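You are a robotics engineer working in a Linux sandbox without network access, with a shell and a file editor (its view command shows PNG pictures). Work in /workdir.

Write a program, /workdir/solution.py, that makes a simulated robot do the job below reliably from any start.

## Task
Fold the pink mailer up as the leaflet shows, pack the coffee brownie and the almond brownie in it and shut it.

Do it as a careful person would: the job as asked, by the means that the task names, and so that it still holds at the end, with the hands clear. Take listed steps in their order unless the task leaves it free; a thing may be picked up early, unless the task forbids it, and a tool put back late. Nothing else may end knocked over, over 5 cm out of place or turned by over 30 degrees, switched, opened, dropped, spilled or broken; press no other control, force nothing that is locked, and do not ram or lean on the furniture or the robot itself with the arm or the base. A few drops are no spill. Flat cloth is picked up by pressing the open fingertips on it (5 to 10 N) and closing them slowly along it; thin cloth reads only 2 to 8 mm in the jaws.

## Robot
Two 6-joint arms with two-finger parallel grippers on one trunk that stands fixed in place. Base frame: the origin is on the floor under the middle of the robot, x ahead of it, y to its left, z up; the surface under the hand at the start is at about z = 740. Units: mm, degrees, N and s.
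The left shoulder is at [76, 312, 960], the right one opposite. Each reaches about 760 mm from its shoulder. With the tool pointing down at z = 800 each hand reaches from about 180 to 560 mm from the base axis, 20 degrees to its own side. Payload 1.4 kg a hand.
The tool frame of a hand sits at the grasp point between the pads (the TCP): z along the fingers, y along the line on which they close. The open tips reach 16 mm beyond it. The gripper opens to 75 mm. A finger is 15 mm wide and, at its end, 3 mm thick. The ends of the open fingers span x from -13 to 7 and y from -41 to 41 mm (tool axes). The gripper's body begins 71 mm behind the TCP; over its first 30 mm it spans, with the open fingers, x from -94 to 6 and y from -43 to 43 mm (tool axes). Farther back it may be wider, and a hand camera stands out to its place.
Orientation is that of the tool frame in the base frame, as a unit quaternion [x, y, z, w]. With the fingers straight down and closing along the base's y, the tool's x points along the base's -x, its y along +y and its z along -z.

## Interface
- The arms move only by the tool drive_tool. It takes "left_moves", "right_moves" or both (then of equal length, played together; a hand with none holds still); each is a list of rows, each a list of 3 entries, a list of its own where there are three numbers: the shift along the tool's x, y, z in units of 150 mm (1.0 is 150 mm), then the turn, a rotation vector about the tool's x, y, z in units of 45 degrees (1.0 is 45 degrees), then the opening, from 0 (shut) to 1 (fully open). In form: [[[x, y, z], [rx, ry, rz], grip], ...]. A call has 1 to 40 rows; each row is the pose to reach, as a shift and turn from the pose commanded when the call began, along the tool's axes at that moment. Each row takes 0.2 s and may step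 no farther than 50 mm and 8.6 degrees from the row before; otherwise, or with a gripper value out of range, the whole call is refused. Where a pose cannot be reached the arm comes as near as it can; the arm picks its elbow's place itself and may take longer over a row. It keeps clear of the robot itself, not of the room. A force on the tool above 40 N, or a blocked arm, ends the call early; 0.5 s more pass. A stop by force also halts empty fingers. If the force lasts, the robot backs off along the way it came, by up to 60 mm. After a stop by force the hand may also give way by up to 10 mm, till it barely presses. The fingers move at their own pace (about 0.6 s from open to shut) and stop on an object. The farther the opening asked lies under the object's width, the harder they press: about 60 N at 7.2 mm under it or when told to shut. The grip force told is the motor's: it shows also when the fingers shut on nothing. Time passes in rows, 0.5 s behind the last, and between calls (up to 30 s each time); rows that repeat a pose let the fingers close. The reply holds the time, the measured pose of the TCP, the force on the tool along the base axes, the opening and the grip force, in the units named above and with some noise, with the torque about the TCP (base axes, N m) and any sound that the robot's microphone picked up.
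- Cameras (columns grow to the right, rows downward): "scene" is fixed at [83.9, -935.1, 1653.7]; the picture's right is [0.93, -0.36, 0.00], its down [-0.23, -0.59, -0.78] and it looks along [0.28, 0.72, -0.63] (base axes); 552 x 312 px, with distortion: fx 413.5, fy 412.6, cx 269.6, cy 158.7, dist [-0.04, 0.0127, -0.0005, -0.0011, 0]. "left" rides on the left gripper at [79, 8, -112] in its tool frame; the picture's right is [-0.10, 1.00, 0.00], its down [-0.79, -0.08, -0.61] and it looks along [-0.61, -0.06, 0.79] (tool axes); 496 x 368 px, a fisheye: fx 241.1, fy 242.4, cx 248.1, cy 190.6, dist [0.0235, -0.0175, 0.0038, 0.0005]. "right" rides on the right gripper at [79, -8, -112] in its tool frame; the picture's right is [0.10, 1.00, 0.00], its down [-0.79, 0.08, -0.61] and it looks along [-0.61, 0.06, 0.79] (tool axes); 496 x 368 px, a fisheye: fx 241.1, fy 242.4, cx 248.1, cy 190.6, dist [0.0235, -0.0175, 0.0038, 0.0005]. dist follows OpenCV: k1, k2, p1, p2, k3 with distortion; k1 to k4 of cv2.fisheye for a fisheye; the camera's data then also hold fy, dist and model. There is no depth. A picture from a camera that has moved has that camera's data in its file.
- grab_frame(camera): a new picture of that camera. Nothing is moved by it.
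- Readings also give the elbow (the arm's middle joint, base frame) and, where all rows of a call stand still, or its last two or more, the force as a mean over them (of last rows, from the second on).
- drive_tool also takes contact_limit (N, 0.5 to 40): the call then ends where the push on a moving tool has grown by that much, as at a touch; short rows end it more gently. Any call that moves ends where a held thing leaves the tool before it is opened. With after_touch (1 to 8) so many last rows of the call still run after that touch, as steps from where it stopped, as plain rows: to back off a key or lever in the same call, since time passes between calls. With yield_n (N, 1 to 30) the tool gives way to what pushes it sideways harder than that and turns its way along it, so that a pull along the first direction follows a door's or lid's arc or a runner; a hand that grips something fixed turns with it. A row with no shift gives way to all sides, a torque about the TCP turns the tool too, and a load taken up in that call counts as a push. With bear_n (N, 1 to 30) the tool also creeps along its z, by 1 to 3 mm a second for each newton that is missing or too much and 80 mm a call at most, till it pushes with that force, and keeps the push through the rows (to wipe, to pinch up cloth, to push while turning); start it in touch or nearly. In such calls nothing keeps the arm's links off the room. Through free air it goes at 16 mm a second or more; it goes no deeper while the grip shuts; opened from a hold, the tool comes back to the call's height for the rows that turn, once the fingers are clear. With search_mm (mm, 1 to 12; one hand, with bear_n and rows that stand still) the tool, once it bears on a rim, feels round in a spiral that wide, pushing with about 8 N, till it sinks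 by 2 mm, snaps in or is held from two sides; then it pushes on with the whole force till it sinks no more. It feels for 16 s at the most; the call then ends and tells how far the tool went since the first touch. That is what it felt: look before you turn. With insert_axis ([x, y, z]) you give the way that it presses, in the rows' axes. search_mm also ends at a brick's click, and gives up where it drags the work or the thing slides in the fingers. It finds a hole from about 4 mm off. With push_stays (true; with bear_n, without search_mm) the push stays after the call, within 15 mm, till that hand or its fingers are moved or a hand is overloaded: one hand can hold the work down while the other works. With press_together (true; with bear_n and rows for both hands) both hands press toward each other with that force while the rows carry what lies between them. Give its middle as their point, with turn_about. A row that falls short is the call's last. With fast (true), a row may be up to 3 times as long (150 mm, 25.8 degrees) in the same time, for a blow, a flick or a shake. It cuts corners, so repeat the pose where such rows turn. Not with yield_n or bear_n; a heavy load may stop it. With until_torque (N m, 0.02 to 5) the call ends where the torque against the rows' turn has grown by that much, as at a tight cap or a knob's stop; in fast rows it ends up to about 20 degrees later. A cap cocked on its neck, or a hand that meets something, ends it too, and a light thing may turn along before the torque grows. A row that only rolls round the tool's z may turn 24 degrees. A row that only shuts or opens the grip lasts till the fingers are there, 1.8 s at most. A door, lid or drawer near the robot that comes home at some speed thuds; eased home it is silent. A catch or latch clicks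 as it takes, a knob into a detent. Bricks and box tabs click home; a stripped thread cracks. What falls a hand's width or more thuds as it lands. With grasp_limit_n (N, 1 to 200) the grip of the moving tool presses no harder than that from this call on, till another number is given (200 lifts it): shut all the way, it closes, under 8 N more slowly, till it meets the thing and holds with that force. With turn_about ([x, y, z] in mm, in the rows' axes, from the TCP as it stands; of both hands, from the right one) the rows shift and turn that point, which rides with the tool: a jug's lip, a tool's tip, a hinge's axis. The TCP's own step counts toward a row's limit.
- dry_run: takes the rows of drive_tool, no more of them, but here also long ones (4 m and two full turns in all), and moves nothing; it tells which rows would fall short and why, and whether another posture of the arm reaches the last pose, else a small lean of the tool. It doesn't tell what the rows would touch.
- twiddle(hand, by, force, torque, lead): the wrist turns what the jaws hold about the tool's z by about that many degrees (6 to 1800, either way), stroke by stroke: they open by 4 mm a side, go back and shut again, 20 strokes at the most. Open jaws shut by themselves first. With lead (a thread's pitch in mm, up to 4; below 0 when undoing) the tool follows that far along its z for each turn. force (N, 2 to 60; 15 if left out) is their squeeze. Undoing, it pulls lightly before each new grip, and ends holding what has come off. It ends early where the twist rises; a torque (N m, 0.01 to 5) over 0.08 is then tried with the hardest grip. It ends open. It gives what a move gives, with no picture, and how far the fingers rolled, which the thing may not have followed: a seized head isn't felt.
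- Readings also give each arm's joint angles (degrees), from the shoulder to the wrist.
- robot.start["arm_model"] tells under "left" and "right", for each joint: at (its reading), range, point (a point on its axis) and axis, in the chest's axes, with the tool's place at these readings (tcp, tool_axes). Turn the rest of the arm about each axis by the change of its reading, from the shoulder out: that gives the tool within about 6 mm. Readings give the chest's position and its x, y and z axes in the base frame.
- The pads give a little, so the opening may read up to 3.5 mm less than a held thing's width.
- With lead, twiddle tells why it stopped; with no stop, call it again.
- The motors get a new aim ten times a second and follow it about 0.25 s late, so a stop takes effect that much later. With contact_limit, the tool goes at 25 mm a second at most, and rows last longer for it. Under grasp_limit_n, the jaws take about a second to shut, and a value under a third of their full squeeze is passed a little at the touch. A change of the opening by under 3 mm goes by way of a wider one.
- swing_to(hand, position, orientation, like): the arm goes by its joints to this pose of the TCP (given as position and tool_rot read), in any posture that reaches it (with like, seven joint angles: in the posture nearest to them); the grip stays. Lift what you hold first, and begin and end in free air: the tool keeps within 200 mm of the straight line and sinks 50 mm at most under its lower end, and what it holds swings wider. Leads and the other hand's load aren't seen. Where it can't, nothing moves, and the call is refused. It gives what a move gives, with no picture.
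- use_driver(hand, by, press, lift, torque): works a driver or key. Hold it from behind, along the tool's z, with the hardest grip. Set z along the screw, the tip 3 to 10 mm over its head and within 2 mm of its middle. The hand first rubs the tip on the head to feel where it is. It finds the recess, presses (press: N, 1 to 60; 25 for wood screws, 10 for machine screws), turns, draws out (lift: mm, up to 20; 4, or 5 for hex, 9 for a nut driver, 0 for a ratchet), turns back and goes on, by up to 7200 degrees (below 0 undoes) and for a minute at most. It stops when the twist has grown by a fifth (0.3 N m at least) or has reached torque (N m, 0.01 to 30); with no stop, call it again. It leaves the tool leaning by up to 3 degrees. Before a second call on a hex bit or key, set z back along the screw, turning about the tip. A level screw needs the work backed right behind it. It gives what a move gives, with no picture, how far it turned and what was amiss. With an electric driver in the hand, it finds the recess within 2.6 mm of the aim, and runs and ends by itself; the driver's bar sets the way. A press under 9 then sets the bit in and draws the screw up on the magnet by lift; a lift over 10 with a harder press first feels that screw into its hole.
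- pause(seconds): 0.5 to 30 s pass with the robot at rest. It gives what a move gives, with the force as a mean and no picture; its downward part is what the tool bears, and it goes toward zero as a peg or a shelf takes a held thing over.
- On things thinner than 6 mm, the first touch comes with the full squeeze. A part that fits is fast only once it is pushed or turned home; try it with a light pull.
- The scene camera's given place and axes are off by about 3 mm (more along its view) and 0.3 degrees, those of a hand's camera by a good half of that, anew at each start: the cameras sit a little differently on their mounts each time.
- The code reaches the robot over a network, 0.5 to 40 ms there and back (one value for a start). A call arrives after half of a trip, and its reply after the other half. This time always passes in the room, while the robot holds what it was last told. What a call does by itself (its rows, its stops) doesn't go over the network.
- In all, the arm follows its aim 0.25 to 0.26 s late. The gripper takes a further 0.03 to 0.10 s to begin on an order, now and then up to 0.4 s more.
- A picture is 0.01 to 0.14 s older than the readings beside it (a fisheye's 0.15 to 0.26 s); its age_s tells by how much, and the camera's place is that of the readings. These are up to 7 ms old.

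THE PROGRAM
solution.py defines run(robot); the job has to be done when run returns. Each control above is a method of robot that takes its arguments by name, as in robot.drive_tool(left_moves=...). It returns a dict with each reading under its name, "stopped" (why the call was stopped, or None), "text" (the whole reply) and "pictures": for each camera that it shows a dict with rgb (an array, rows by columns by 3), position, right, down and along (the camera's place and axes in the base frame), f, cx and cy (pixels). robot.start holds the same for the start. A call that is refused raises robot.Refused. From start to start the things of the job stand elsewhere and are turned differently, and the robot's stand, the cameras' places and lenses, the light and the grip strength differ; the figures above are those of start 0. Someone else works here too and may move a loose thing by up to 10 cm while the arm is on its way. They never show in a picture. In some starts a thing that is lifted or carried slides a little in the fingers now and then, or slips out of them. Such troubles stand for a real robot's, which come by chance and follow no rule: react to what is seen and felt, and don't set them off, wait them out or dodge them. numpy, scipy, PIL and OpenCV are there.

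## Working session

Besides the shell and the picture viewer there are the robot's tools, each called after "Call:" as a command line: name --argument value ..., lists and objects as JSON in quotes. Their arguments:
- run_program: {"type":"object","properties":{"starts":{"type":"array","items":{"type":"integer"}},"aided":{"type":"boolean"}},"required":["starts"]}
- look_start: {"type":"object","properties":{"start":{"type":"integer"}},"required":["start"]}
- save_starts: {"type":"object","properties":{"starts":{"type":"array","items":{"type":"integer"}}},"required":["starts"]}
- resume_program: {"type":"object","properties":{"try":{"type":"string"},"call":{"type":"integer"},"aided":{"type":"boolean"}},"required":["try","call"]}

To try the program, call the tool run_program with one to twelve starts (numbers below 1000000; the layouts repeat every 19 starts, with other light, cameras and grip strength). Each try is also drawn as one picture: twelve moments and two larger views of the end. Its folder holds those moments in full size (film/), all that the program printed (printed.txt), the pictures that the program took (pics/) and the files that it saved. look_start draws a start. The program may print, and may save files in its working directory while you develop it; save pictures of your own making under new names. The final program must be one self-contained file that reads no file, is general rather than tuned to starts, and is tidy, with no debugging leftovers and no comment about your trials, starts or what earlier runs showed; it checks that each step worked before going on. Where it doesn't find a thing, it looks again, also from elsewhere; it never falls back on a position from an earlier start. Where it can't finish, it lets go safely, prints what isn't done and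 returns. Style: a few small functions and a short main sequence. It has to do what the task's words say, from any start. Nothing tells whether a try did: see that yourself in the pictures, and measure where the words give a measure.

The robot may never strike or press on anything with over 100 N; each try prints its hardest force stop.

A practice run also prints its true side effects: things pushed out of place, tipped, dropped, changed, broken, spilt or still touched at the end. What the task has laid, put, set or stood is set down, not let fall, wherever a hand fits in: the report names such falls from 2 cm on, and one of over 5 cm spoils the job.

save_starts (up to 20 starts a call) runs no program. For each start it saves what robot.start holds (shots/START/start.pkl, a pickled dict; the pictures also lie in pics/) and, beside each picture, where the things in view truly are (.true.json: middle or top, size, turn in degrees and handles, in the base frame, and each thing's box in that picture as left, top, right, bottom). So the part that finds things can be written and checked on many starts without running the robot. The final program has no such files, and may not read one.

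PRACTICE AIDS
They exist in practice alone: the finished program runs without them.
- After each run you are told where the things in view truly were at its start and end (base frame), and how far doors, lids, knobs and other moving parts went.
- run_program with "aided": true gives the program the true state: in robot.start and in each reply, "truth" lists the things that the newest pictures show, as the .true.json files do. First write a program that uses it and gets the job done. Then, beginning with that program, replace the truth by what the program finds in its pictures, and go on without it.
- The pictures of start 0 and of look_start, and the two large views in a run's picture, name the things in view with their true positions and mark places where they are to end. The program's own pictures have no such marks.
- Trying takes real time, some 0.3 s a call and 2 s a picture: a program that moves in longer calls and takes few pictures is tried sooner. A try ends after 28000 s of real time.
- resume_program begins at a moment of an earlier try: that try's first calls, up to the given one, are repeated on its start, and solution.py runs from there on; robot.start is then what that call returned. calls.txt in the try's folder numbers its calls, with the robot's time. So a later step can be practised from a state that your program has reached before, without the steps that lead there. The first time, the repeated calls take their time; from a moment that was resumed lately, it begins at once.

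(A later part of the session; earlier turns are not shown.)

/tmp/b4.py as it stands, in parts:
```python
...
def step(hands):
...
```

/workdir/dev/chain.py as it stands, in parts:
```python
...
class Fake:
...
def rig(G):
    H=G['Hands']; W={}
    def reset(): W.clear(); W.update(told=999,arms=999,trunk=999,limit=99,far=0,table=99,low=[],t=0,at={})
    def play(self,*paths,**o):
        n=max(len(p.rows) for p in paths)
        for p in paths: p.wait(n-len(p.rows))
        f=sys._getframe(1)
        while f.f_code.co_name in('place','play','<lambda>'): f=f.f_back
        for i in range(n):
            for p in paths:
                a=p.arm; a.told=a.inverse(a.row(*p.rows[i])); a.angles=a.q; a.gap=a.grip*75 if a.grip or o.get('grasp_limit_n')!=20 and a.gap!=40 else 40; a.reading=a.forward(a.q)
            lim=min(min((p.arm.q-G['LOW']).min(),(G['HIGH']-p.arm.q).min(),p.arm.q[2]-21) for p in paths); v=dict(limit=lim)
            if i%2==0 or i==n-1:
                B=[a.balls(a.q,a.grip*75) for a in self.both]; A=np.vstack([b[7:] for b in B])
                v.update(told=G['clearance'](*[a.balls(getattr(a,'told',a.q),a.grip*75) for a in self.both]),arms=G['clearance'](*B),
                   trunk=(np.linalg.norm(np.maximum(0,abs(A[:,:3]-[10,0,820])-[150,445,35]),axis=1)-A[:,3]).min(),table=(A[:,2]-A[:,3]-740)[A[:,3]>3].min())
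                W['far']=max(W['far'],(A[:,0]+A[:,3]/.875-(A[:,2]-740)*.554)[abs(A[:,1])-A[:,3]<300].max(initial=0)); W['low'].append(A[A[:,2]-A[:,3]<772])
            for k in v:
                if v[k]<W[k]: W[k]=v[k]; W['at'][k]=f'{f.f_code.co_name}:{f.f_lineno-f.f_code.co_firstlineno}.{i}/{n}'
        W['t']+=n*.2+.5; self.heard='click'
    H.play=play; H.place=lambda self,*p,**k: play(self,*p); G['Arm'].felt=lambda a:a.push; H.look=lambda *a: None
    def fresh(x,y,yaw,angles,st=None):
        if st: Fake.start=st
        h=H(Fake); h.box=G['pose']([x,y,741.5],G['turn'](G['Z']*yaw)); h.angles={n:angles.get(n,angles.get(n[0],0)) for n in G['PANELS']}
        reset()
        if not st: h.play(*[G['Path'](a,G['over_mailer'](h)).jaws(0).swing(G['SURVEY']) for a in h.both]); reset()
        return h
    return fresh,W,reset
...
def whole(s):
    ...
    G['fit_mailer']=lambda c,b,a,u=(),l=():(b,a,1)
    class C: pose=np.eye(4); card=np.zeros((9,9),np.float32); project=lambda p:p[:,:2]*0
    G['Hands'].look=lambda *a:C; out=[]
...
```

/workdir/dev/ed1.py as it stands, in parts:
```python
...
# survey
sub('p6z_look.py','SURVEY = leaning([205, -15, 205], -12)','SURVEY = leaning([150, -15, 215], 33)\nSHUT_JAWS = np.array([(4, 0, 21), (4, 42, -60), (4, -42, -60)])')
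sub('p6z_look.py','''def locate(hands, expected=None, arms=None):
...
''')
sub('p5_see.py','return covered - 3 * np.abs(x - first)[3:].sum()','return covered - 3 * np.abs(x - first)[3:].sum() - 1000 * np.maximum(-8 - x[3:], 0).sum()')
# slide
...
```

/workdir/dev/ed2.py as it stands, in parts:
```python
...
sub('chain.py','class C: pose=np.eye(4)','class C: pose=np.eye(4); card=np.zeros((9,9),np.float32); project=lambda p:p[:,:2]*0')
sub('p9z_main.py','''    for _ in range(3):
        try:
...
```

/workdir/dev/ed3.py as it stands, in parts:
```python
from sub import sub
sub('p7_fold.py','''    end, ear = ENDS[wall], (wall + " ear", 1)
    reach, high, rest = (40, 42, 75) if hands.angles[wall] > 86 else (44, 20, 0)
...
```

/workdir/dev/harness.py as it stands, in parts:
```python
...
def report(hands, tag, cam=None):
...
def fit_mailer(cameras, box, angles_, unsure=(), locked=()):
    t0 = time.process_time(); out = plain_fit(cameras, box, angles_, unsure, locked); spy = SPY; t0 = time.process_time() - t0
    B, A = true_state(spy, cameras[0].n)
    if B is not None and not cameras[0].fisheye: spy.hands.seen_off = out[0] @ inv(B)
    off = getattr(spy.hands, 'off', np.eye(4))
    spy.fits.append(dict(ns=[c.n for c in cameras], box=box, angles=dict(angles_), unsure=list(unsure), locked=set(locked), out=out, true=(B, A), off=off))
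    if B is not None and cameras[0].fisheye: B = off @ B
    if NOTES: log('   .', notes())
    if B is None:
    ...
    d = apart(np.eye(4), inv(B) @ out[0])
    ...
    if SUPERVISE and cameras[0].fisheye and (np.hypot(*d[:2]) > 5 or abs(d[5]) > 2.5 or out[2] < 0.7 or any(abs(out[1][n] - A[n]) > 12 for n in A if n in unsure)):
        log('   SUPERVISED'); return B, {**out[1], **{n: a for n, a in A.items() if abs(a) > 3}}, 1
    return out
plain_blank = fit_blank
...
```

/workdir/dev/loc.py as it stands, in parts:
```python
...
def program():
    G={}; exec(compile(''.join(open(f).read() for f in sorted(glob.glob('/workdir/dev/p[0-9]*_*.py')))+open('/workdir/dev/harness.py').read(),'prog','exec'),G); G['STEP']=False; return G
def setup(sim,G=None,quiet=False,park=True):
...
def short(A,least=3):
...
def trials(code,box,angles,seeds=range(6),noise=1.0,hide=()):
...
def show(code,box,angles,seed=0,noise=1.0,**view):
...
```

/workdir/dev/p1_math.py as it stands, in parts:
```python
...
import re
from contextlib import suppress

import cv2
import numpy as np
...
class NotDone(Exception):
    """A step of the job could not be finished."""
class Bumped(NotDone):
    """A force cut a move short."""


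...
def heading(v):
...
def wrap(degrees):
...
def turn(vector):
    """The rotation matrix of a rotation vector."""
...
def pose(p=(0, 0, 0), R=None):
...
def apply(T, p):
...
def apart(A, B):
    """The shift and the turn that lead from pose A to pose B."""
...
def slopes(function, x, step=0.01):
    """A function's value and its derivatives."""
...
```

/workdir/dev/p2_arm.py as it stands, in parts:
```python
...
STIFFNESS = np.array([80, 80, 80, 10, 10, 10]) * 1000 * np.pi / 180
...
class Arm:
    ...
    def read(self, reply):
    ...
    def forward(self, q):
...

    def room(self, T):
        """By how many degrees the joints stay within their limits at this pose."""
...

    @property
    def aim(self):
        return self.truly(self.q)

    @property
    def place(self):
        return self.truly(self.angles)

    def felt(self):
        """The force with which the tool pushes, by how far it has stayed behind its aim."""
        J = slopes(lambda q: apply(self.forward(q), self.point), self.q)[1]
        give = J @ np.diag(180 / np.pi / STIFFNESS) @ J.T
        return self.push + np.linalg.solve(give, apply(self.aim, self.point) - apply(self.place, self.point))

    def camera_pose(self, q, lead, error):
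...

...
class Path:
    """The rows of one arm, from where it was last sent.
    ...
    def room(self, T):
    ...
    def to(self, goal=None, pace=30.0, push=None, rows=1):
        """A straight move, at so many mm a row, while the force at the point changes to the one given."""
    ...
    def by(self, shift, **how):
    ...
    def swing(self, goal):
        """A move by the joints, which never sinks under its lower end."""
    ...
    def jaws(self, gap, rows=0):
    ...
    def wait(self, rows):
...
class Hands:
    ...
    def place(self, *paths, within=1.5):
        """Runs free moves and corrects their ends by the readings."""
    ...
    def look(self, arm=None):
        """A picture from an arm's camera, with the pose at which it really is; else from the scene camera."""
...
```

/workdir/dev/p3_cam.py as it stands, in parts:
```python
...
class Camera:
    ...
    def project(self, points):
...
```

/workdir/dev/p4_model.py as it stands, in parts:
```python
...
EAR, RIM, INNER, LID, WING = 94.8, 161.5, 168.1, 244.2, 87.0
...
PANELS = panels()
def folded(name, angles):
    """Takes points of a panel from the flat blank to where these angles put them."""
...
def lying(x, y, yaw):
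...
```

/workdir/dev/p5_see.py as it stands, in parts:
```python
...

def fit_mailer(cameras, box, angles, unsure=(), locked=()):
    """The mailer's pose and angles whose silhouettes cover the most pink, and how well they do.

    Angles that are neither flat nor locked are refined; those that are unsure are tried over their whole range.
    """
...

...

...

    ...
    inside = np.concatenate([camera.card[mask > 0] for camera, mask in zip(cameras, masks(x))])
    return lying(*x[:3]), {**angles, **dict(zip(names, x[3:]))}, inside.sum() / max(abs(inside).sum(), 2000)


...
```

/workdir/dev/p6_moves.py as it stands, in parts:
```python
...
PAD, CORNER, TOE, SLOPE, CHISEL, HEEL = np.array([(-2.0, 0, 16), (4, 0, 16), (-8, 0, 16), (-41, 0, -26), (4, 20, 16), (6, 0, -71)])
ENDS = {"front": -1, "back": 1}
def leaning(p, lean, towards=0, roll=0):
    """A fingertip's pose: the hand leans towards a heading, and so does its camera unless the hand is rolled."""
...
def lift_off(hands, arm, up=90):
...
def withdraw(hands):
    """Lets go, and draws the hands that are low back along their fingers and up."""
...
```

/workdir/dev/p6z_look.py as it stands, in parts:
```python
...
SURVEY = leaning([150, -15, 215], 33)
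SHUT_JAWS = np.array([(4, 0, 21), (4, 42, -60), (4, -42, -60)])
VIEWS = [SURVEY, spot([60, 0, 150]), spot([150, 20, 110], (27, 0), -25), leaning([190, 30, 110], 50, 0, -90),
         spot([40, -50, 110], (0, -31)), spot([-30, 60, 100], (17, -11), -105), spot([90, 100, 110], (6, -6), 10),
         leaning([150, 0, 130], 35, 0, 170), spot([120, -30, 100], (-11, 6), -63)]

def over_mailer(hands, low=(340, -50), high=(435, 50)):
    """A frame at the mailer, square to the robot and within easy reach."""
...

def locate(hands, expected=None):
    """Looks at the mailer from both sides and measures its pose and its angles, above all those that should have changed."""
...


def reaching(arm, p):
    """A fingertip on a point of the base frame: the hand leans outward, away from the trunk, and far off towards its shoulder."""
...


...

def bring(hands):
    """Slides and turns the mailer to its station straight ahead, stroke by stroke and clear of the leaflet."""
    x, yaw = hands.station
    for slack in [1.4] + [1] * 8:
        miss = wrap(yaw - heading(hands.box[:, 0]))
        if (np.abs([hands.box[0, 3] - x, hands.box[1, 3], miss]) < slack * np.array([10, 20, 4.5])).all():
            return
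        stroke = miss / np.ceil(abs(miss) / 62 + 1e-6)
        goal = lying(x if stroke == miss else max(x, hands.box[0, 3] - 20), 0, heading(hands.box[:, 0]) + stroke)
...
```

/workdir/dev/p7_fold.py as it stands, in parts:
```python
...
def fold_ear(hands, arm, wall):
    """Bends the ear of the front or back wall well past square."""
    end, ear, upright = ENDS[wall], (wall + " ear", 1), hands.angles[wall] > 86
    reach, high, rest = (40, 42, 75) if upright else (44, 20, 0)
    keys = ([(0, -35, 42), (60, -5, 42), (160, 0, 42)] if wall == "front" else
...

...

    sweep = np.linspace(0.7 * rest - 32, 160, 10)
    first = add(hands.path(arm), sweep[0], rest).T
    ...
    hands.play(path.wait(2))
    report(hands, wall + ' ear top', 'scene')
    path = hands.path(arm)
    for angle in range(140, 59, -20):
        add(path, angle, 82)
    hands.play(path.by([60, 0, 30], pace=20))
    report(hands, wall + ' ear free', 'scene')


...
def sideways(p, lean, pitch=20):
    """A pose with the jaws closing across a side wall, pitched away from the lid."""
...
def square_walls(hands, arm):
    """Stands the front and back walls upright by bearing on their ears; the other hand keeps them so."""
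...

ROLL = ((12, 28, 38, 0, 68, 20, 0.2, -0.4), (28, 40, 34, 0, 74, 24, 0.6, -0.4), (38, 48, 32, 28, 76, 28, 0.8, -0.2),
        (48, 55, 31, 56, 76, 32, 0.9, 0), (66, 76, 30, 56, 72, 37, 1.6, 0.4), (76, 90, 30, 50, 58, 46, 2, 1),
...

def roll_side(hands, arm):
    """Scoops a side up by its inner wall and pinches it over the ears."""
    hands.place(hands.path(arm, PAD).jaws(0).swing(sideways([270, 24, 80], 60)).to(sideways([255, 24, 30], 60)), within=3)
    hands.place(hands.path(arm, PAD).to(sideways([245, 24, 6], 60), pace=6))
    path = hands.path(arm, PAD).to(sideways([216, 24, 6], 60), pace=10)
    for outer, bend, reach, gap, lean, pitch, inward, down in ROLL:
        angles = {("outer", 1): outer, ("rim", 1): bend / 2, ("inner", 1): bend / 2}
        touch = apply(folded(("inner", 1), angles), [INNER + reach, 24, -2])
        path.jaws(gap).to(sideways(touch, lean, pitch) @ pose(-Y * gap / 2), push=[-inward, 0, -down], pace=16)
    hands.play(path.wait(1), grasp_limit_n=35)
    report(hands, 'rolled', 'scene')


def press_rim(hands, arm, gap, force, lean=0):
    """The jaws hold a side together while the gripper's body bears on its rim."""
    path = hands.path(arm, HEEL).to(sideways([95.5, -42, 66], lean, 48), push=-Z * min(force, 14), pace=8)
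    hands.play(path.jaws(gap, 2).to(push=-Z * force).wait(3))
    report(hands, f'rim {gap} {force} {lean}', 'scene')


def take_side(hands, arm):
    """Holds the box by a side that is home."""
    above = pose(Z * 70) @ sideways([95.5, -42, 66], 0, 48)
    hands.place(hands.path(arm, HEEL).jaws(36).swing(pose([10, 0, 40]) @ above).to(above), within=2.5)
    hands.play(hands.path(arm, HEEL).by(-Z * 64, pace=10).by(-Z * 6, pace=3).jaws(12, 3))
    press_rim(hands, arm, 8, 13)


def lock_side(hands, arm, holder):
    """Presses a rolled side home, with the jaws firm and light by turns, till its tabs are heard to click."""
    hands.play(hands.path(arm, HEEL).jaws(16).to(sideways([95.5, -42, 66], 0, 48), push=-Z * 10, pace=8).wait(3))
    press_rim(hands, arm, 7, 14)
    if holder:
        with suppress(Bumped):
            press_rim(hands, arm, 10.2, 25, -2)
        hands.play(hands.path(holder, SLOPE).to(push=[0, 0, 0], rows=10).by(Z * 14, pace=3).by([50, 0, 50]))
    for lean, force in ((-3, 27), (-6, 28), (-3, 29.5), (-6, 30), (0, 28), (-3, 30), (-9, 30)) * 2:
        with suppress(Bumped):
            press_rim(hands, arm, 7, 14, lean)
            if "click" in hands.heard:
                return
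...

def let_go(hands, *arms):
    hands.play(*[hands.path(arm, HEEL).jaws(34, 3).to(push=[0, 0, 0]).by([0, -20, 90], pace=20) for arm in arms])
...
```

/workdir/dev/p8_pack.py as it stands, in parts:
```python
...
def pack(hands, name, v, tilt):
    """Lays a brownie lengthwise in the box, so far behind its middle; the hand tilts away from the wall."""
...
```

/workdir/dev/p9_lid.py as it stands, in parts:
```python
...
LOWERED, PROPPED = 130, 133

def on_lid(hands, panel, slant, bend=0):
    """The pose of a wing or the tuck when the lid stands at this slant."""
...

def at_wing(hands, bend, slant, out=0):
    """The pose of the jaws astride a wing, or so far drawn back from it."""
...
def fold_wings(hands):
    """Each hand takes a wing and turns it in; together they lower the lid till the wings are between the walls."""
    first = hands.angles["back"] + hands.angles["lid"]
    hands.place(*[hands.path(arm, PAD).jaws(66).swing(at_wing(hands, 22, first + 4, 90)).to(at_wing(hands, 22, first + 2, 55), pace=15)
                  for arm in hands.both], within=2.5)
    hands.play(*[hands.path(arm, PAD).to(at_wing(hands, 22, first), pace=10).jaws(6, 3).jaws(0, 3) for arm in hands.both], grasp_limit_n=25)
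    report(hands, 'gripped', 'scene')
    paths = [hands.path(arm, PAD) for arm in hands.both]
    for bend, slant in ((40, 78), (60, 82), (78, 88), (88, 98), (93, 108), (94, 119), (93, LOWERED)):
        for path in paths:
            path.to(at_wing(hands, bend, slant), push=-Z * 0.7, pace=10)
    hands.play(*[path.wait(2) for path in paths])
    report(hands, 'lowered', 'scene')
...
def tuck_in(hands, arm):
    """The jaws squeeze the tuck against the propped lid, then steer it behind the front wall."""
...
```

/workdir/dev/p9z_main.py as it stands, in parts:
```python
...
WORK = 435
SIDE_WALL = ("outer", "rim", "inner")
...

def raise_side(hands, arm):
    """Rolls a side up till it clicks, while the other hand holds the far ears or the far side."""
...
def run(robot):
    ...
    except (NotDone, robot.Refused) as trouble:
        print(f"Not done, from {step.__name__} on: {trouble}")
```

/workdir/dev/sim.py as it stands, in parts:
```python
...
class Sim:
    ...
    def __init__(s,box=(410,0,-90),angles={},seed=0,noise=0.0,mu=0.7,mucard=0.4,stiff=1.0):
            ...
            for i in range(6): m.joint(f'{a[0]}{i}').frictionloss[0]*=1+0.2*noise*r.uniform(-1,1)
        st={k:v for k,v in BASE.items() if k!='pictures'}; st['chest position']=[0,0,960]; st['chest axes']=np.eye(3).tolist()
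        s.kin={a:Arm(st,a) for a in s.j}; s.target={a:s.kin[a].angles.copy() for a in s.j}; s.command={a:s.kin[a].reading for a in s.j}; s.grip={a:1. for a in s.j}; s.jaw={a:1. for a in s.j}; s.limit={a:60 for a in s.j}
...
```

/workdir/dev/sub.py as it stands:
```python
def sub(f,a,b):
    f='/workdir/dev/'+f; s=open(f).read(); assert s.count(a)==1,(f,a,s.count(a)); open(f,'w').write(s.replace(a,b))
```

View /workdir/v/m.png

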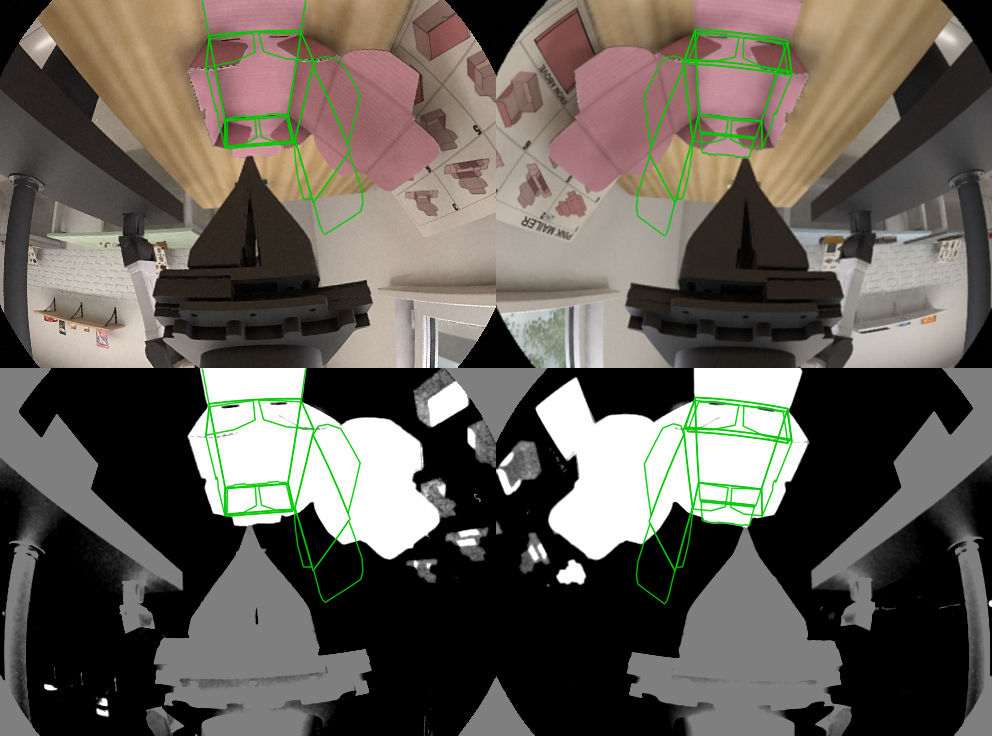

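```bash
cd /workdir/dev; cp -r /workdir/dev /workdir/old/dev_2145; cat > ed4.py <<'E'
from sub import sub
# ---- arm
sub('p2_arm.py','''    def felt(self):
        """The force with which the tool pushes, by how far it has stayed behind its aim."""
        J = slopes(lambda q: apply(self.forward(q), self.point), self.q)[1]
        give = J @ np.diag(180 / np.pi / STIFFNESS) @ J.T
        return self.push + np.linalg.solve(give, apply(self.aim, self.point) - apply(self.place, self.point))
''','''    @property
    def lag(self):
        return apply(self.aim, self.point) - apply(self.place, self.point)

    def felt(self):
        """The force with which the tool pushes, by how far it has stayed behind its aim."""
        J = slopes(lambda q: apply(self.forward(q), self.point), self.q)[1]
        return self.push + np.linalg.solve(J @ np.diag(180 / np.pi / STIFFNESS) @ J.T, self.lag)
''')
sub('p1_math.py','"""A force cut a move short."""','"""A move was cut short by a force, or it did not feel as it should."""')
# ---- fit
sub('p5_see.py','''def fit_mailer(cameras, box, angles, unsure=(), locked=()):
    """The mailer's pose and angles whose silhouettes cover the most pink, and how well they do.
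''','''def fit_mailer(cameras, box, angles, unsure=(), locked=()):
    """The mailer's pose and angles whose silhouettes cover the most pink; the share of pink in them, and its area.
''')
sub('p5_see.py','inside.sum() / max(abs(inside).sum(), 2000)','inside.sum() / max(abs(inside).sum(), 2000), inside.sum()')
sub('p6z_look.py','''SHUT_JAWS = np.array([(4, 0, 21), (4, 42, -60), (4, -42, -60)])
''','''SHUT_JAWS = np.array([(4, 0, 21), (4, 42, -60), (4, -42, -60)])
HAND = np.array([(x, y * half, z) for x, half, z in ((0, 12, 20), (10, 48, -70), (-98, 48, -55), (0, 45, -230), (-98, 45, -230)) for y in (-1, 1)])
STATION, ON_RIM = np.array([10, 20, 4.5]), None
''')
s=open('p6z_look.py').read()
a=s.index('def locate('); b=s.index('def reaching(')
s=s[:a]+'''def survey(hands, arms):
    """Pictures of the mailer from these arms, with the hands blanked out."""
    hands.play(*[Path(arm, over_mailer(hands)).jaws(0).swing(SURVEY).wait(1) for arm in arms])
    cameras = [hands.look(arm) for arm in arms]
    for arm, camera in zip(arms, cameras):
        for points in [apply(arm.place, SHUT_JAWS)] + [apply(other.place, HAND) for other in hands.both if other not in arms]:
            cv2.fillConvexPoly(camera.card, cv2.convexHull(np.int32(camera.project(points))), 0)
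    return cameras


def locate(hands, expected=None):
    """Looks at the mailer from both sides and measures its pose and its angles, above all those that should have changed."""
    angles, unsure = {**hands.angles, **(expected or {})}, [name for name, angle in (expected or {}).items() if angle > 0]
    for least in (0.93, 0.9, 0.85):
        frame, cameras = over_mailer(hands), survey(hands, hands.both)
        found = [fit_mailer(cameras, hands.box, angles, unsure, hands.locked)]
        if found[0][2] < least:
            bent = [name for name in PANELS if angles[name] > 10]
            found += [fit_mailer(cameras, hands.box @ pose([u, v, 0], turn(Z * yaw)), angles, bent, hands.locked)
                      for u, v in ((0, 0), (70, 0), (-35, 60), (-35, -60)) for yaw in (-40, 0, 40)]
        hands.box, hands.angles, fit, _ = max(found, key=lambda result: result[3])
        if fit > least and np.linalg.norm(apart(frame, over_mailer(hands))[:2]) < 60:
            return
        angles, unsure = hands.angles, [name for name in PANELS if name != "floor"] * (fit < least)
    raise NotDone("the mailer was lost from sight")


def glance(hands, arm):
    """Measures the mailer's pose anew with one hand's camera, while the other hand holds it."""
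    box, _, fit, _ = fit_mailer(survey(hands, [arm]), hands.box, hands.angles, locked=hands.locked)
    if fit > 0.9:
        hands.box = box


'''+s[b:]
s=s.replace('STATION, ON_RIM = np.array([10, 20, 4.5]), None\n','')
s=s.replace('''def bring(hands):
    """Slides and turns the mailer to its station straight ahead, stroke by stroke and clear of the leaflet."""
    x, yaw = hands.station
    for slack in [1.4] + [1] * 8:
        miss = wrap(yaw - heading(hands.box[:, 0]))
        if (np.abs([hands.box[0, 3] - x, hands.box[1, 3], miss]) < slack * np.array([10, 20, 4.5])).all():
            return
''','''def at_station(hands, slack):
    off = apart(hands.box, lying(hands.station[0], 0, hands.station[1]))
    return (abs(off[[0, 1, 5]]) < slack * np.array([10, 20, 4.5])).all()


def bring(hands):
    """Slides and turns the mailer to its station straight ahead, stroke by stroke and clear of the leaflet."""
    x, yaw = hands.station
    for slack in [1.4] + [1] * 8:
        if at_station(hands, slack):
            return
        miss = wrap(yaw - heading(hands.box[:, 0]))
''')
open('p6z_look.py','w').write(s)
# ---- folding
sub('p7_fold.py','reach, high, rest = (40, 42, 75) if upright else (44, 20, 0)','reach, high, rest, top = (34, 37, 75, 140) if upright else (44, 20, 0, 160)')
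sub('p7_fold.py','sweep = np.linspace(0.7 * rest - 32, 160, 10)','sweep = np.linspace(0.7 * rest - 32, top, 10)')
sub('p7_fold.py','''    report(hands, wall + ' ear top', 'scene')
    path = hands.path(arm)
    for angle in range(140, 59, -20):
''','''    report(hands, wall + ' ear top', 'scene')
    if np.linalg.norm(arm.lag) > 19:
        raise Bumped("the fingertip missed the ear")
    path = hands.path(arm)
    for angle in range(top - 20, 59, -20):
''')
sub('p7_fold.py','''ROLL = (''','''def lean_lid(hands, arm):
    """Tips the lid back as far as it stays by itself, so that a rising side clears the wing."""
    def at(angle):
        return leaning(apply(folded("lid", {"back": 90, "lid": angle}), [55, LID - 25, 2]), 50, -60, -90)

    path = hands.path(arm).jaws(0).swing(pose([110, -30, -20]) @ at(16)).to(at(16))
    hands.play(path.to(at(0), pace=10).to(at(-17), push=Y * 0.8, pace=7).wait(2))
    report(hands, 'lid leant', 'scene')
    hands.play(hands.path(arm).to(at(4), push=[0, 0, 0], pace=12).by([130, -20, 0]))


ROLL = (''')
s=open('p7_fold.py').read()
a=s.index('def roll_side('); b=s.index('def let_go(')
s=s[:a]+'''def roll_side(hands, arm):
    """Scoops a side up by its inner wall and pinches it over the ears. False if it caught on the way up."""
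    def add(path, outer, bend, reach, gap, lean, pitch, inward, down):
        angles = {("outer", 1): outer, ("rim", 1): bend / 2, ("inner", 1): bend / 2}
        touch = apply(folded(("inner", 1), angles), [INNER + reach, 24, -2])
        return path.jaws(gap).to(sideways(touch, lean, pitch) @ pose(-Y * gap / 2), push=[-inward, 0, -down], pace=16)

    def follow(path, keys):
        return reduce(lambda path, key: add(path, *key), keys, path)

    hands.place(hands.path(arm, PAD).jaws(0).swing(sideways([270, 24, 80], 60)).to(sideways([255, 24, 30], 60)), within=3)
    hands.place(hands.path(arm, PAD).to(sideways([245, 24, 6], 60), pace=6))
    path = hands.path(arm, PAD).to(sideways([216, 24, 6], 60), pace=10)
    hands.play(follow(path, ROLL[:6]).wait(1), grasp_limit_n=35)
    report(hands, 'half rolled', 'scene')
    if (arm.felt() @ path.frame[:3, :3])[0] < -7:
        hands.play(follow(hands.path(arm, PAD), ROLL[4::-1]).to(push=[0, 0, 0]).by(X * 70, pace=15).by(Z * 60))
        report(hands, 'backed off', 'scene')
        return False
    hands.play(follow(hands.path(arm, PAD), ROLL[6:]).wait(1))
    report(hands, 'rolled', 'scene')
    return True


def on_rim(lean=0):
    """The pose of the gripper's heel on the rim of a side that stands between its jaws."""
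    return sideways([95.5, -42, 66], lean, 48)


def press_rim(hands, arm, gap, force, lean=0):
    """The jaws hold a side together while the gripper's body bears on its rim."""
    path = hands.path(arm, HEEL).to(on_rim(lean), push=-Z * min(force, 14), pace=8)
    hands.play(path.jaws(gap, 2).to(push=-Z * force).wait(3))
    report(hands, f'rim {gap} {force} {lean}', 'scene')


def take_side(hands, arm, force):
    """Holds the box by a side that is home."""
    above = pose(Z * 70) @ on_rim()
    hands.place(hands.path(arm, HEEL).jaws(36).swing(pose([10, 0, 40]) @ above).to(above), within=2.5)
    hands.play(hands.path(arm, HEEL).by(-Z * 64, pace=10).by(-Z * 6, pace=3).jaws(12, 3), grasp_limit_n=35)
    press_rim(hands, arm, 8, force)


def lock_side(hands, arm, holder):
    """Presses a rolled side home, with the jaws firm and light by turns, till its tabs are heard to click."""
    hands.play(hands.path(arm, HEEL).jaws(16).to(on_rim(), push=-Z * 10, pace=8).wait(3))
    press_rim(hands, arm, 7, 14)
    if not -22 < arm.lag[2] < 3 and "click" not in hands.heard:
        raise Bumped("the side is not between the jaws")
    if holder:
        with suppress(Bumped):
            press_rim(hands, arm, 10.2, 25, -2)
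        hands.play(hands.path(holder, SLOPE).to(push=[0, 0, 0], rows=10).by(Z * 14, pace=3).by([50, 0, 50]))
    for lean, force in ((-3, 27), (-6, 28), (-3, 29), (-6, 30), (0, 28), (-4, 29.5), (-9, 30)) * 3:
        with suppress(Bumped):
            press_rim(hands, arm, 7, 14, lean)
            if "click" in hands.heard:
                return
            press_rim(hands, arm, 10.2, force, lean)


'''+s[b:]
s=s.rstrip('\n')+'''


def carry_back(hands):
    """Takes a box that has strayed by a side that is home, and moves it to its station."""
    for slack in (1.6, 1.6, 2):
        if at_station(hands, slack):
            return
        arm = max((arm for arm in hands.both if ("outer", arm.side) in hands.locked), key=lambda arm: hands.path(arm, HEEL).room(on_rim()))
        try:
            take_side(hands, arm, 3)
            hands.box = lying(hands.station[0], 0, hands.station[1])
            hands.play(hands.path(arm, HEEL).to(on_rim(), pace=5).wait(2))
            report(hands, 'carried', 'scene')
            let_go(hands, arm)
        except Bumped:
            withdraw(hands)
        locate(hands)


'''
open('p7_fold.py','w').write(s)
sub('p1_math.py','from contextlib import suppress\n','from contextlib import suppress\nfrom functools import reduce\n')
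s=open('p9z_main.py').read()
a=s.index('def raise_side('); b=s.index('STEPS =')
s=s[:a]+'''def close_side(hands, arm):
    """Rolls a side up and presses it home, while the other hand holds the far ears or the far side."""
    other, second = hands.other(arm), bool(hands.locked)
    if second:
        take_side(hands, other, 13)
        glance(hands, arm)
    else:
        square_walls(hands, arm)
    hands.angles.update(front=88, back=88)
    if hands.angles["outer", arm.side] < 20:
        fold_ear(hands, arm, "back")
    for _ in range(2):
        lean_lid(hands, arm)
        if roll_side(hands, arm):
            lock_side(hands, arm, None if second else other)
            return let_go(hands, arm, *[other] * second)
    raise Bumped("the side caught on its way up")


def raise_side(hands, arm):
    names = [(name, arm.side) for name in SIDE_WALL]
    for _ in range(4):
        hands.heard, walls = "", {name: hands.angles[name] for name in ENDS}
        carry_back(hands) if hands.locked else bring(hands)
        try:
            close_side(hands, arm)
        except Bumped:
            withdraw(hands)
        if "click" in hands.heard:
            names += [("front ear", arm.side), ("back ear", arm.side)]
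            hands.angles.update(dict.fromkeys(names, 90))
            hands.locked.update(names, ["front"])
            return locate(hands)
        locate(hands, {**walls, **{name: max(hands.angles[name], 1) for name in names}})
    raise NotDone(f"the {arm.name} side wall did not click home")


def raise_sides(hands):
    raise_side(hands, hands.right)
    hands.station = WORK + 5, -91
    raise_side(hands, hands.left)
    hands.station = WORK + 17, -91


def pack_both(hands):
    carry_back(hands)
    pack(hands, "almond", 31, -14)
    pack(hands, "coffee", -19, 3)


def shut_lid(hands):
    locate(hands)
    for _ in range(4):
        carry_back(hands)
        try:
            fold_wings(hands)
            tuck_in(hands, hands.right)
        except Bumped:
            withdraw(hands)
        hands.angles["back"] = 87
        locate(hands, {"lid": 90, "tuck": 88, ("wing", 1): 89, ("wing", -1): 89})
        if hands.angles["back"] + hands.angles["lid"] > 170:
            return
    raise NotDone("the lid is not shut")


'''+s[b:]
s=s.replace('''        print(f"Not done, from {step.__name__} on: {trouble}")
''','''        print(f"Not done, from {step.__name__} on: {trouble}")
        with suppress(NotDone, robot.Refused):
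            withdraw(hands)
''')
open('p9z_main.py','w').write(s)
E
python3 ed4.py; grep -n "fit_mailer" p*.py harness.py chain.py; grep -h "rim 7 14 0" ../runs/049*/log.txt | head -60 | grep -oE "[lr] tip\([-0-9,]*\) off\([-0-9,]*\) F\([-0-9,]*\) g[0-9]+" | grep -v "g4[78]" | awk '{print $3,$5}' | tr '\n' ' '
```

```text
p5_see.py:97:def fit_mailer(cameras, box, angles, unsure=(), locked=()):
p6z_look.py:33:            hands.box = fit_mailer([camera], box, hands.angles)[0]
p6z_look.py:79:        found = [fit_mailer(cameras, hands.box, angles, unsure, hands.locked)]
p6z_look.py:82:            found += [fit_mailer(cameras, hands.box @ pose([u, v, 0], turn(Z * yaw)), angles, bent, hands.locked)
p6z_look.py:93:    box, _, fit, _ = fit_mailer(survey(hands, [arm]), hands.box, hands.angles, locked=hands.locked)
harness.py:75:plain_fit = fit_mailer
harness.py:76:def fit_mailer(cameras, box, angles_, unsure=(), locked=()):
chain.py:44:    G['fit_mailer']=lambda c,b,a,u=(),l=():(b,a,1)
off(-2,1,6) g9 off(2,5,2) g10 off(-3,3,5) g8 off(4,9,4) g10 off(2,6,4) g9 off(2,5,3) g9 off(-6,0,3) g9 off(0,0,0) g7 off(-1,-3,-1) g8 off(-3,-3,-2) g7 off(-4,-3,-3) g8 off(-5,-4,-2) g6 off(-6,-4,-2) g7 off(-2,-10,0) g7 off(-3,-4,-2) g7 off(-4,-3,-2) g6 off(19,-4,-8) g8 off(20,-4,-7) g7 off(21,-5,-7) g8 off(-5,-19,-9) g6 off(-3,-20,-7) g8 off(-1,-19,-8) g8 off(21,-9,-8) g8 off(19,-8,-7) g6 off(19,-8,-8) g6 off(20,-2,-8) g6 off(20,-3,-8) g7 off(20,-4,-8) g6 off(-3,10,5) g9 off(-4,8,4) g9 off(4,1,14) g19 off(0,3,3) g9 off(-9,-5,14) g17 off(25,6,-9) g8 off(-12,12,11) g11 off(-2,4,4) g9 off(1,-1,4) g10 off(-12,5,3) g8 off(-1,-8,-4) g7 off(2,-5,-6) g7 off(-1,-7,-2) g7 off(-4,-3,-2) g6 off(-2,-2,-1) g7 off(-1,2,-3) g8 off(1,0,-3) g6 off(1,-3,-2) g7 off(18,-5,-7) g8 off(19,-5,-6) g7 off(18,-6,-7) g6 
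```

```bash
cd /workdir/dev; grep -h "gripped" ../runs/04[789]*/log.txt | grep -E "tip.*tip" | grep -oE "g[0-9]+" | tr '\n' ' '; cat > ed5.py <<'E'
from sub import sub
sub('p7_fold.py','''    if not -22 < arm.lag[2] < 3 and "click" not in hands.heard:
''','''    if "click" not in hands.heard and (arm.lag[2] < -22 or arm.lag[2] > -1 and arm.gap < 8.5):
''')
sub('p9_lid.py','''    first = hands.angles["back"] + hands.angles["lid"]
    hands.place(*[hands.path(arm, PAD).jaws(66).swing(at_wing(hands, 22, first + 4, 90)).to(at_wing(hands, 22, first + 2, 55), pace=15)
                  for arm in hands.both], within=2.5)
    hands.play(*[hands.path(arm, PAD).to(at_wing(hands, 22, first), pace=10).jaws(6, 3).jaws(0, 3) for arm in hands.both], grasp_limit_n=25)
    report(hands, 'gripped', 'scene')
    paths = [hands.path(arm, PAD) for arm in hands.both]
    for bend, slant in ((40, 78), (60, 82), (78, 88), (88, 98), (93, 108), (94, 119), (93, LOWERED)):
        for path in paths:
            path.to(at_wing(hands, bend, slant), push=-Z * 0.7, pace=10)
''','''    first, bent = slant_of(hands), {arm: np.clip(hands.angles["wing", arm.side], 22, 88) for arm in hands.both}
    hands.place(*[hands.path(arm, PAD).jaws(66).swing(at_wing(hands, bend, first + 4, 90)).to(at_wing(hands, bend, first + 2, 55), pace=15)
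                  for arm, bend in bent.items()], within=2.5)
    hands.play(*[hands.path(arm, PAD).to(at_wing(hands, bend, first), pace=10).jaws(6, 3).jaws(0, 3) for arm, bend in bent.items()],
               grasp_limit_n=25)
    report(hands, f'gripped {hands.left.gap} {hands.right.gap}', 'scene')
    if min(arm.gap for arm in hands.both) < 0.6:
        raise Bumped("a wing is not between the jaws")
    paths = [hands.path(arm, PAD) for arm in hands.both]
    for bend, slant in ((40, 78), (60, 82), (78, 88), (88, 98), (93, 108), (94, 119), (93, LOWERED)):
        for path in paths:
            path.to(at_wing(hands, max(bend, bent[path.arm]), slant), push=-Z * 0.7, pace=10)
''')
sub('p9_lid.py','''def on_lid(''','''def slant_of(hands):
    """How far the lid has come over from lying flat on the table; 180 is shut."""
    return hands.angles["back"] + hands.angles["lid"]


def on_lid(''')
s=open('p9_lid.py').read().rstrip('\n')+'''


def press_lid(hands, arm):
    hands.place(hands.path(arm).jaws(0).swing(leaning([60, -15, 200], 12)).to(leaning([10, -15, 150], 12)), within=3)
    hands.play(hands.path(arm).to(leaning([10, -35, 66], 12), push=-Z * 7, pace=6).wait(3))
    hands.play(lift_off(hands, arm, 100))


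'''
open('p9_lid.py','w').write(s)
sub('p9z_main.py','''    locate(hands)
    for _ in range(4):
        carry_back(hands)
        try:
            fold_wings(hands)
            tuck_in(hands, hands.right)
''','''    locate(hands)
    carry_back(hands)
    for _ in range(4):
        try:
            if slant_of(hands) < 140:
                fold_wings(hands)
                tuck_in(hands, hands.right)
            else:
                press_lid(hands, hands.right)
''')
sub('p9z_main.py','if hands.angles["back"] + hands.angles["lid"] > 170:','if slant_of(hands) > 170:')
sub('chain.py',"lambda c,b,a,u=(),l=():(b,a,1)","lambda c,b,a,u=(),locked=():(b,a,1,1)")
sub('chain.py',"G['Arm'].felt=lambda a:a.push;","G['Arm'].felt=lambda a:a.push; G['Arm'].lag=property(lambda a:np.array([0,0,-4.]));")
sub('chain.py',"a.gap=a.grip*75 if","a.gap=max(a.grip*75,2) if")
sub('harness.py',"out=out, true=(B, A)","out=(out[0], dict(out[1]), *out[2:]), true=(B, A)")
sub('harness.py',"if abs(a) > 3}}, 1\n","if abs(a) > 3}}, 1, 1e9\n")
E
python3 ed5.py; python3 chain.py 17 9 18
```

```text
g2 g2 g2 g2 g2 g2 g2 g3 g2 g2 g2 g2 multiprocessing.pool.RemoteTraceback: 
"""
Traceback (most recent call last):
  File "/workdir/dev/chain.py", line 57, in whole
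    try: step(h)
         ~~~~^^^
  File "prog", line 1550, in raise_sides
  File "prog", line 1535, in raise_side
  File "prog", line 1515, in close_side
  File "prog", line 864, in glance
  File "prog", line 840, in survey
  File "prog", line 70, in apply
ValueError: matmul: Input operand 1 has a mismatch in its core dimension 0, with gufunc signature (n?,k),(k,m?)->(n?,m?) (size 3 is different from 4)
"""

The above exception was the direct cause of the following exception:

Traceback (most recent call last):
  File "/workdir/dev/chain.py", line 65, in <module>
    for l in p.imap(whole,map(int,sys.argv[1:])): print(l)
             ~~~~~~^^^^^^^^^^^^^^^^^^^^^^^^^^^^^
ValueError: matmul: Input operand 1 has a mismatch in its core dimension 0, with gufunc signature (n?,k),(k,m?)->(n?,m?) (size 3 is different from 4)
```

```bash
cd /workdir/dev; sed -i 's/\bHAND\b/GRIPPER/g' p6z_look.py; sed -i "s/project=lambda p:p\[:,:2\]\*0/project=lambda p:p[:,:2]*0/" chain.py; python3 chain.py 17 9 18
```

```text
17 F700 t709

9 F592 t736
   raise_back t43 trunk=26@hold:4.8/12
   turn_ears t76 far+1 
18 F610 t732
   clear_table t48 limit=-7@set_down:3.10/13
```

```bash
cd /workdir/dev; cat > t11.py <<'E'
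from loc import *
code='''
def step(hands):
    arm=hands.right
    square_walls(hands, arm); hands.angles.update(front=88, back=88)
    fold_ear(hands, arm, "back"); a=sim.angles(); sim.note=f"ear{a['back ear',1]:.0f} B{a['back']:.0f} "
    lean_lid(hands, arm); a=sim.angles(); sim.note+=f"lid{a['lid']:.0f} B{a['back']:.0f} "
    sim.note+=str(roll_side(hands, arm))+' '
'''
A={'front':75,'back':66,'front ear':88,'back ear':80,'inner':15}
if __name__=='__main__':
    show(code,(435,0,-90),A,seed=1)
    trials(code,(435,0,-90),A,seeds=range(6))
E
timeout 500 python3 t11.py 2>&1 | cut -c1-260
```

```text
Traceback (most recent call last):
  File "/workdir/dev/t11.py", line 12, in <module>
    show(code,(435,0,-90),A,seed=1)
    ~~~~^^^^^^^^^^^^^^^^^^^^^^^^^^^
  File "/workdir/dev/loc.py", line 63, in show
    sim,G,hands=world(seed,box,angles,noise,code,quiet=False); G['STEP']=True
                ~~~~~^^^^^^^^^^^^^^^^^^^^^^^^^^^^^^^^^^^^^^^^
  File "/workdir/dev/loc.py", line 41, in world
    sim=Sim(np.array(box)+k*r.normal(0,[5,5,1.5]),A,seed,k,mu=MU[0]+0.15*k*r.uniform(-1,1),mucard=MU[1]+0.25*MU[1]*k*r.uniform(-1,1),stiff=1+0.1*k*r.uniform(-1,1))
  File "/workdir/dev/sim.py", line 75, in __init__
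    s.kin={a:Arm(st,a) for a in s.j}; s.target={a:s.kin[a].angles.copy() for a in s.j}; s.command={a:s.kin[a].reading for a in s.j}; s.grip={a:1. for a in s.j}; s.jaw={a:1. for a in s.j}; s.limit={a:60 for a in s.j}
             ~~~^^^^^^
  File "<string>", line 136, in __init__
KeyError: 'pictures'
```

```bash
cd /workdir/dev; sed -i "s/st={k:v for k,v in BASE.items() if k!='pictures'}/st=dict(BASE)/" sim.py; sed -i "s#+open('/workdir/dev/harness.py').read(),'prog'#+open('/workdir/dev/spheres.py').read()+open('/workdir/dev/harness.py').read(),'prog'#" loc.py; timeout 500 python3 t11.py 2>&1 | cut -c1-260
```

```text
landed: F=75 B=66 RFE=88 RBE=78 Rinner=16 LFE=88 LBE=77 Linner=13 | l off[-1  1  2] g62 | r off[-1  2  1] g-1 || r_finger+2>Rfront_ear:5.7@94,-45,66 l_finger-2>Lback_ear:6.1@-100,57,68
squared: F=92 B=92 lid=-5 RFE=86 RBE=78 Rinner=15 LFE=88 LBE=76 Linner=13 | l off[-2  0  3] g62 | r off[0 0 4] g-1 || Rfront_ear>floor:0.5@97,-3,1 Lfront_ear>floor:1.8@-95,-3,1 Rfront_ear>Router:0.2@98,-3,2 r_finger-2>Rfront_ear:11.7@94,-50,61 l_finger+2>Lfron
pressed: F=92 B=92 lid=-3 RFE=87 RBE=78 Rinner=15 LFE=89 LBE=76 Linner=12 | r off[0 2 2] g-1 || Lfront_ear>floor:0.6@-95,-3,1 l_finger+2>Lfront_ear:13.9@-94,-42,60 l_finger-2>Lback_ear:6.3@-100,30,59
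back ear top: F=92 B=92 RFE=87 RBE=137 Rinner=15 LFE=89 LBE=76 Linner=12 | r off[-3 -5 -4] g-1 || Rfront_ear>floor:0.3@97,-3,1 Lfront_ear>floor:1.1@-95,-3,1 l_finger+2>Lfront_ear:13.7@-94,-42,60 r_finger+0>Rback_ear:1.7@65,30,35 l_finger-2>Lback_ear:6.6@-100,3
back ear free: F=92 B=92 RFE=87 RBE=78 Rinner=15 LFE=89 LBE=77 Linner=12 | r off[ 2  1 -1] g-1 || Lfront_ear>floor:0.4@-95,-3,1 l_finger+2>Lfront_ear:13.8@-94,-42,60 l_finger-2>Lback_ear:5.7@-100,30,59
lid leant: F=92 B=92 lid=-21 RFE=87 RBE=78 Rinner=15 LFE=89 LBE=77 Linner=12 || Rfront_ear>floor:0.5@97,-3,1 Lfront_ear>floor:1.7@-95,-3,1 Rfront_ear>Router:0.2@98,-3,1 l_finger+2>Lfront_ear:12.9@-94,-42,60 r_finger+0>lid:0.7@60,89,155 l_finger-2>Lback_ear:8.0
half rolled: F=92 B=92 lid=-7 RFE=87 RBE=93 Rrim=34 Rinner=113 LFE=89 LBE=79 Linner=12 | r off[-11  -6   6] g50 || l_finger+2>Lfront_ear:13.5@-94,-42,60 r_finger-0>Rback_ear:0.7@94,10,36 l_finger-2>Lback_ear:6.6@-99,31,59 r_finger-1>Rinner:2.3@117,-10,38
rolled: F=92 B=92 lid=-6 RFE=90 RBE=106 Router=6 Rrim=16 Rinner=59 LFE=89 LBE=76 Linner=12 | r off[-11   2   6] g17 || Rfront_ear>floor:2.0@95,-3,1 Lfront_ear>floor:2.1@-95,-3,1 r_finger-1>Rfront_ear:2.6@97,-1,44 l_finger+2>Lfront_ear:14.1@-94,-42,60 r_finger-
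F=92 B=92 lid=-6 RFE=90 RBE=106 Router=6 Rrim=16 Rinner=59 LFE=89 LBE=76 Linner=12 | moved 1,1,-0  STOPSTOPSTOPSTOPSTOPSTOPSTOPSTOPSTOPSTOPSTOPSTOPSTOPSTOPSTOPSTOPSTOPSTOPSTOP t49  | r_finger>Rfront_ear:13 l_finger>Lback_ear:11 l_finger>Lfront_ear:18 r_finger>
0: ear104 B92 lid-10 B92 True F=91 B=91 lid=-7 RFE=90 RBE=90 Rwing=-5 Router=91 Rrim=40 Rinner=125 LFE=90 LBE=86 Lwing=-4 Linner=13 | moved -1,8,3  STOPSTOPSTOPSTOPSTOPSTOPSTOPSTOPSTOPSTOPSTOPSTOPSTOPSTOPSTOPSTOPSTOPSTOPSTOPSTOPSTOP t51 limit0 | r_finger>Rfron
1: ear78 B92 lid-8 B92 True F=92 B=92 lid=-6 RFE=90 RBE=106 Router=6 Rrim=16 Rinner=59 LFE=89 LBE=76 Linner=12 | moved 1,1,-0  STOPSTOPSTOPSTOPSTOPSTOPSTOPSTOPSTOPSTOPSTOPSTOPSTOPSTOPSTOPSTOPSTOPSTOPSTOP t49  | r_finger>Rfront_ear:13 l_finger>Lback_ear:11 l_fi
2: ear106 B92 lid-10 B92 True F=91 B=91 lid=-9 RFE=90 RBE=90 Rwing=-5 Router=91 Rrim=38 Rinner=126 LFE=90 LBE=81 Lwing=-5 Linner=15 | moved -1,6,2  STOPSTOPSTOPSTOPSTOPSTOPSTOPSTOPSTOPSTOPSTOPSTOPSTOPSTOPSTOPSTOPSTOPSTOPSTOP t49  | r_finger>Rfront_ear:14 l_fin
3: ear100 B92 lid-10 B92 True F=92 B=91 lid=-7 RFE=93 RBE=96 Router=9 Rrim=33 Rinner=105 LFE=90 LBE=79 Linner=16 | moved 1,3,0  STOPSTOPSTOPSTOPSTOPSTOPSTOPSTOPSTOPSTOPSTOPSTOPSTOPSTOPSTOPSTOPSTOPSTOPSTOPSTOP t50  | r_finger>Rfront_ear:10 l_finger>Lback_ear:15
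4: ear101 B92 lid-10 B92 True F=91 B=91 lid=-7 RFE=90 RBE=90 Rwing=-4 Router=91 Rrim=38 Rinner=126 LFE=88 LBE=89 Lwing=-4 Linner=16 | moved -2,10,3  STOPSTOPSTOPSTOPSTOPSTOPSTOPSTOPSTOPSTOPSTOPSTOPSTOPSTOPSTOPSTOPSTOPSTOPSTOPSTOP t50  | r_finger>Rfront_ear:13 
5: ear104 B92 lid-10 B92 True F=91 B=91 lid=-8 RFE=90 RBE=90 Rwing=-4 Router=90 Rrim=41 Rinner=125 LFE=89 LBE=85 Lwing=-4 Linner=13 | moved -1,6,1  STOPSTOPSTOPSTOPSTOPSTOPSTOPSTOPSTOPSTOPSTOPSTOPSTOPSTOPSTOPSTOPSTOPSTOPSTOPSTOP t50 limit0 | l_finger>Lback_ear
```

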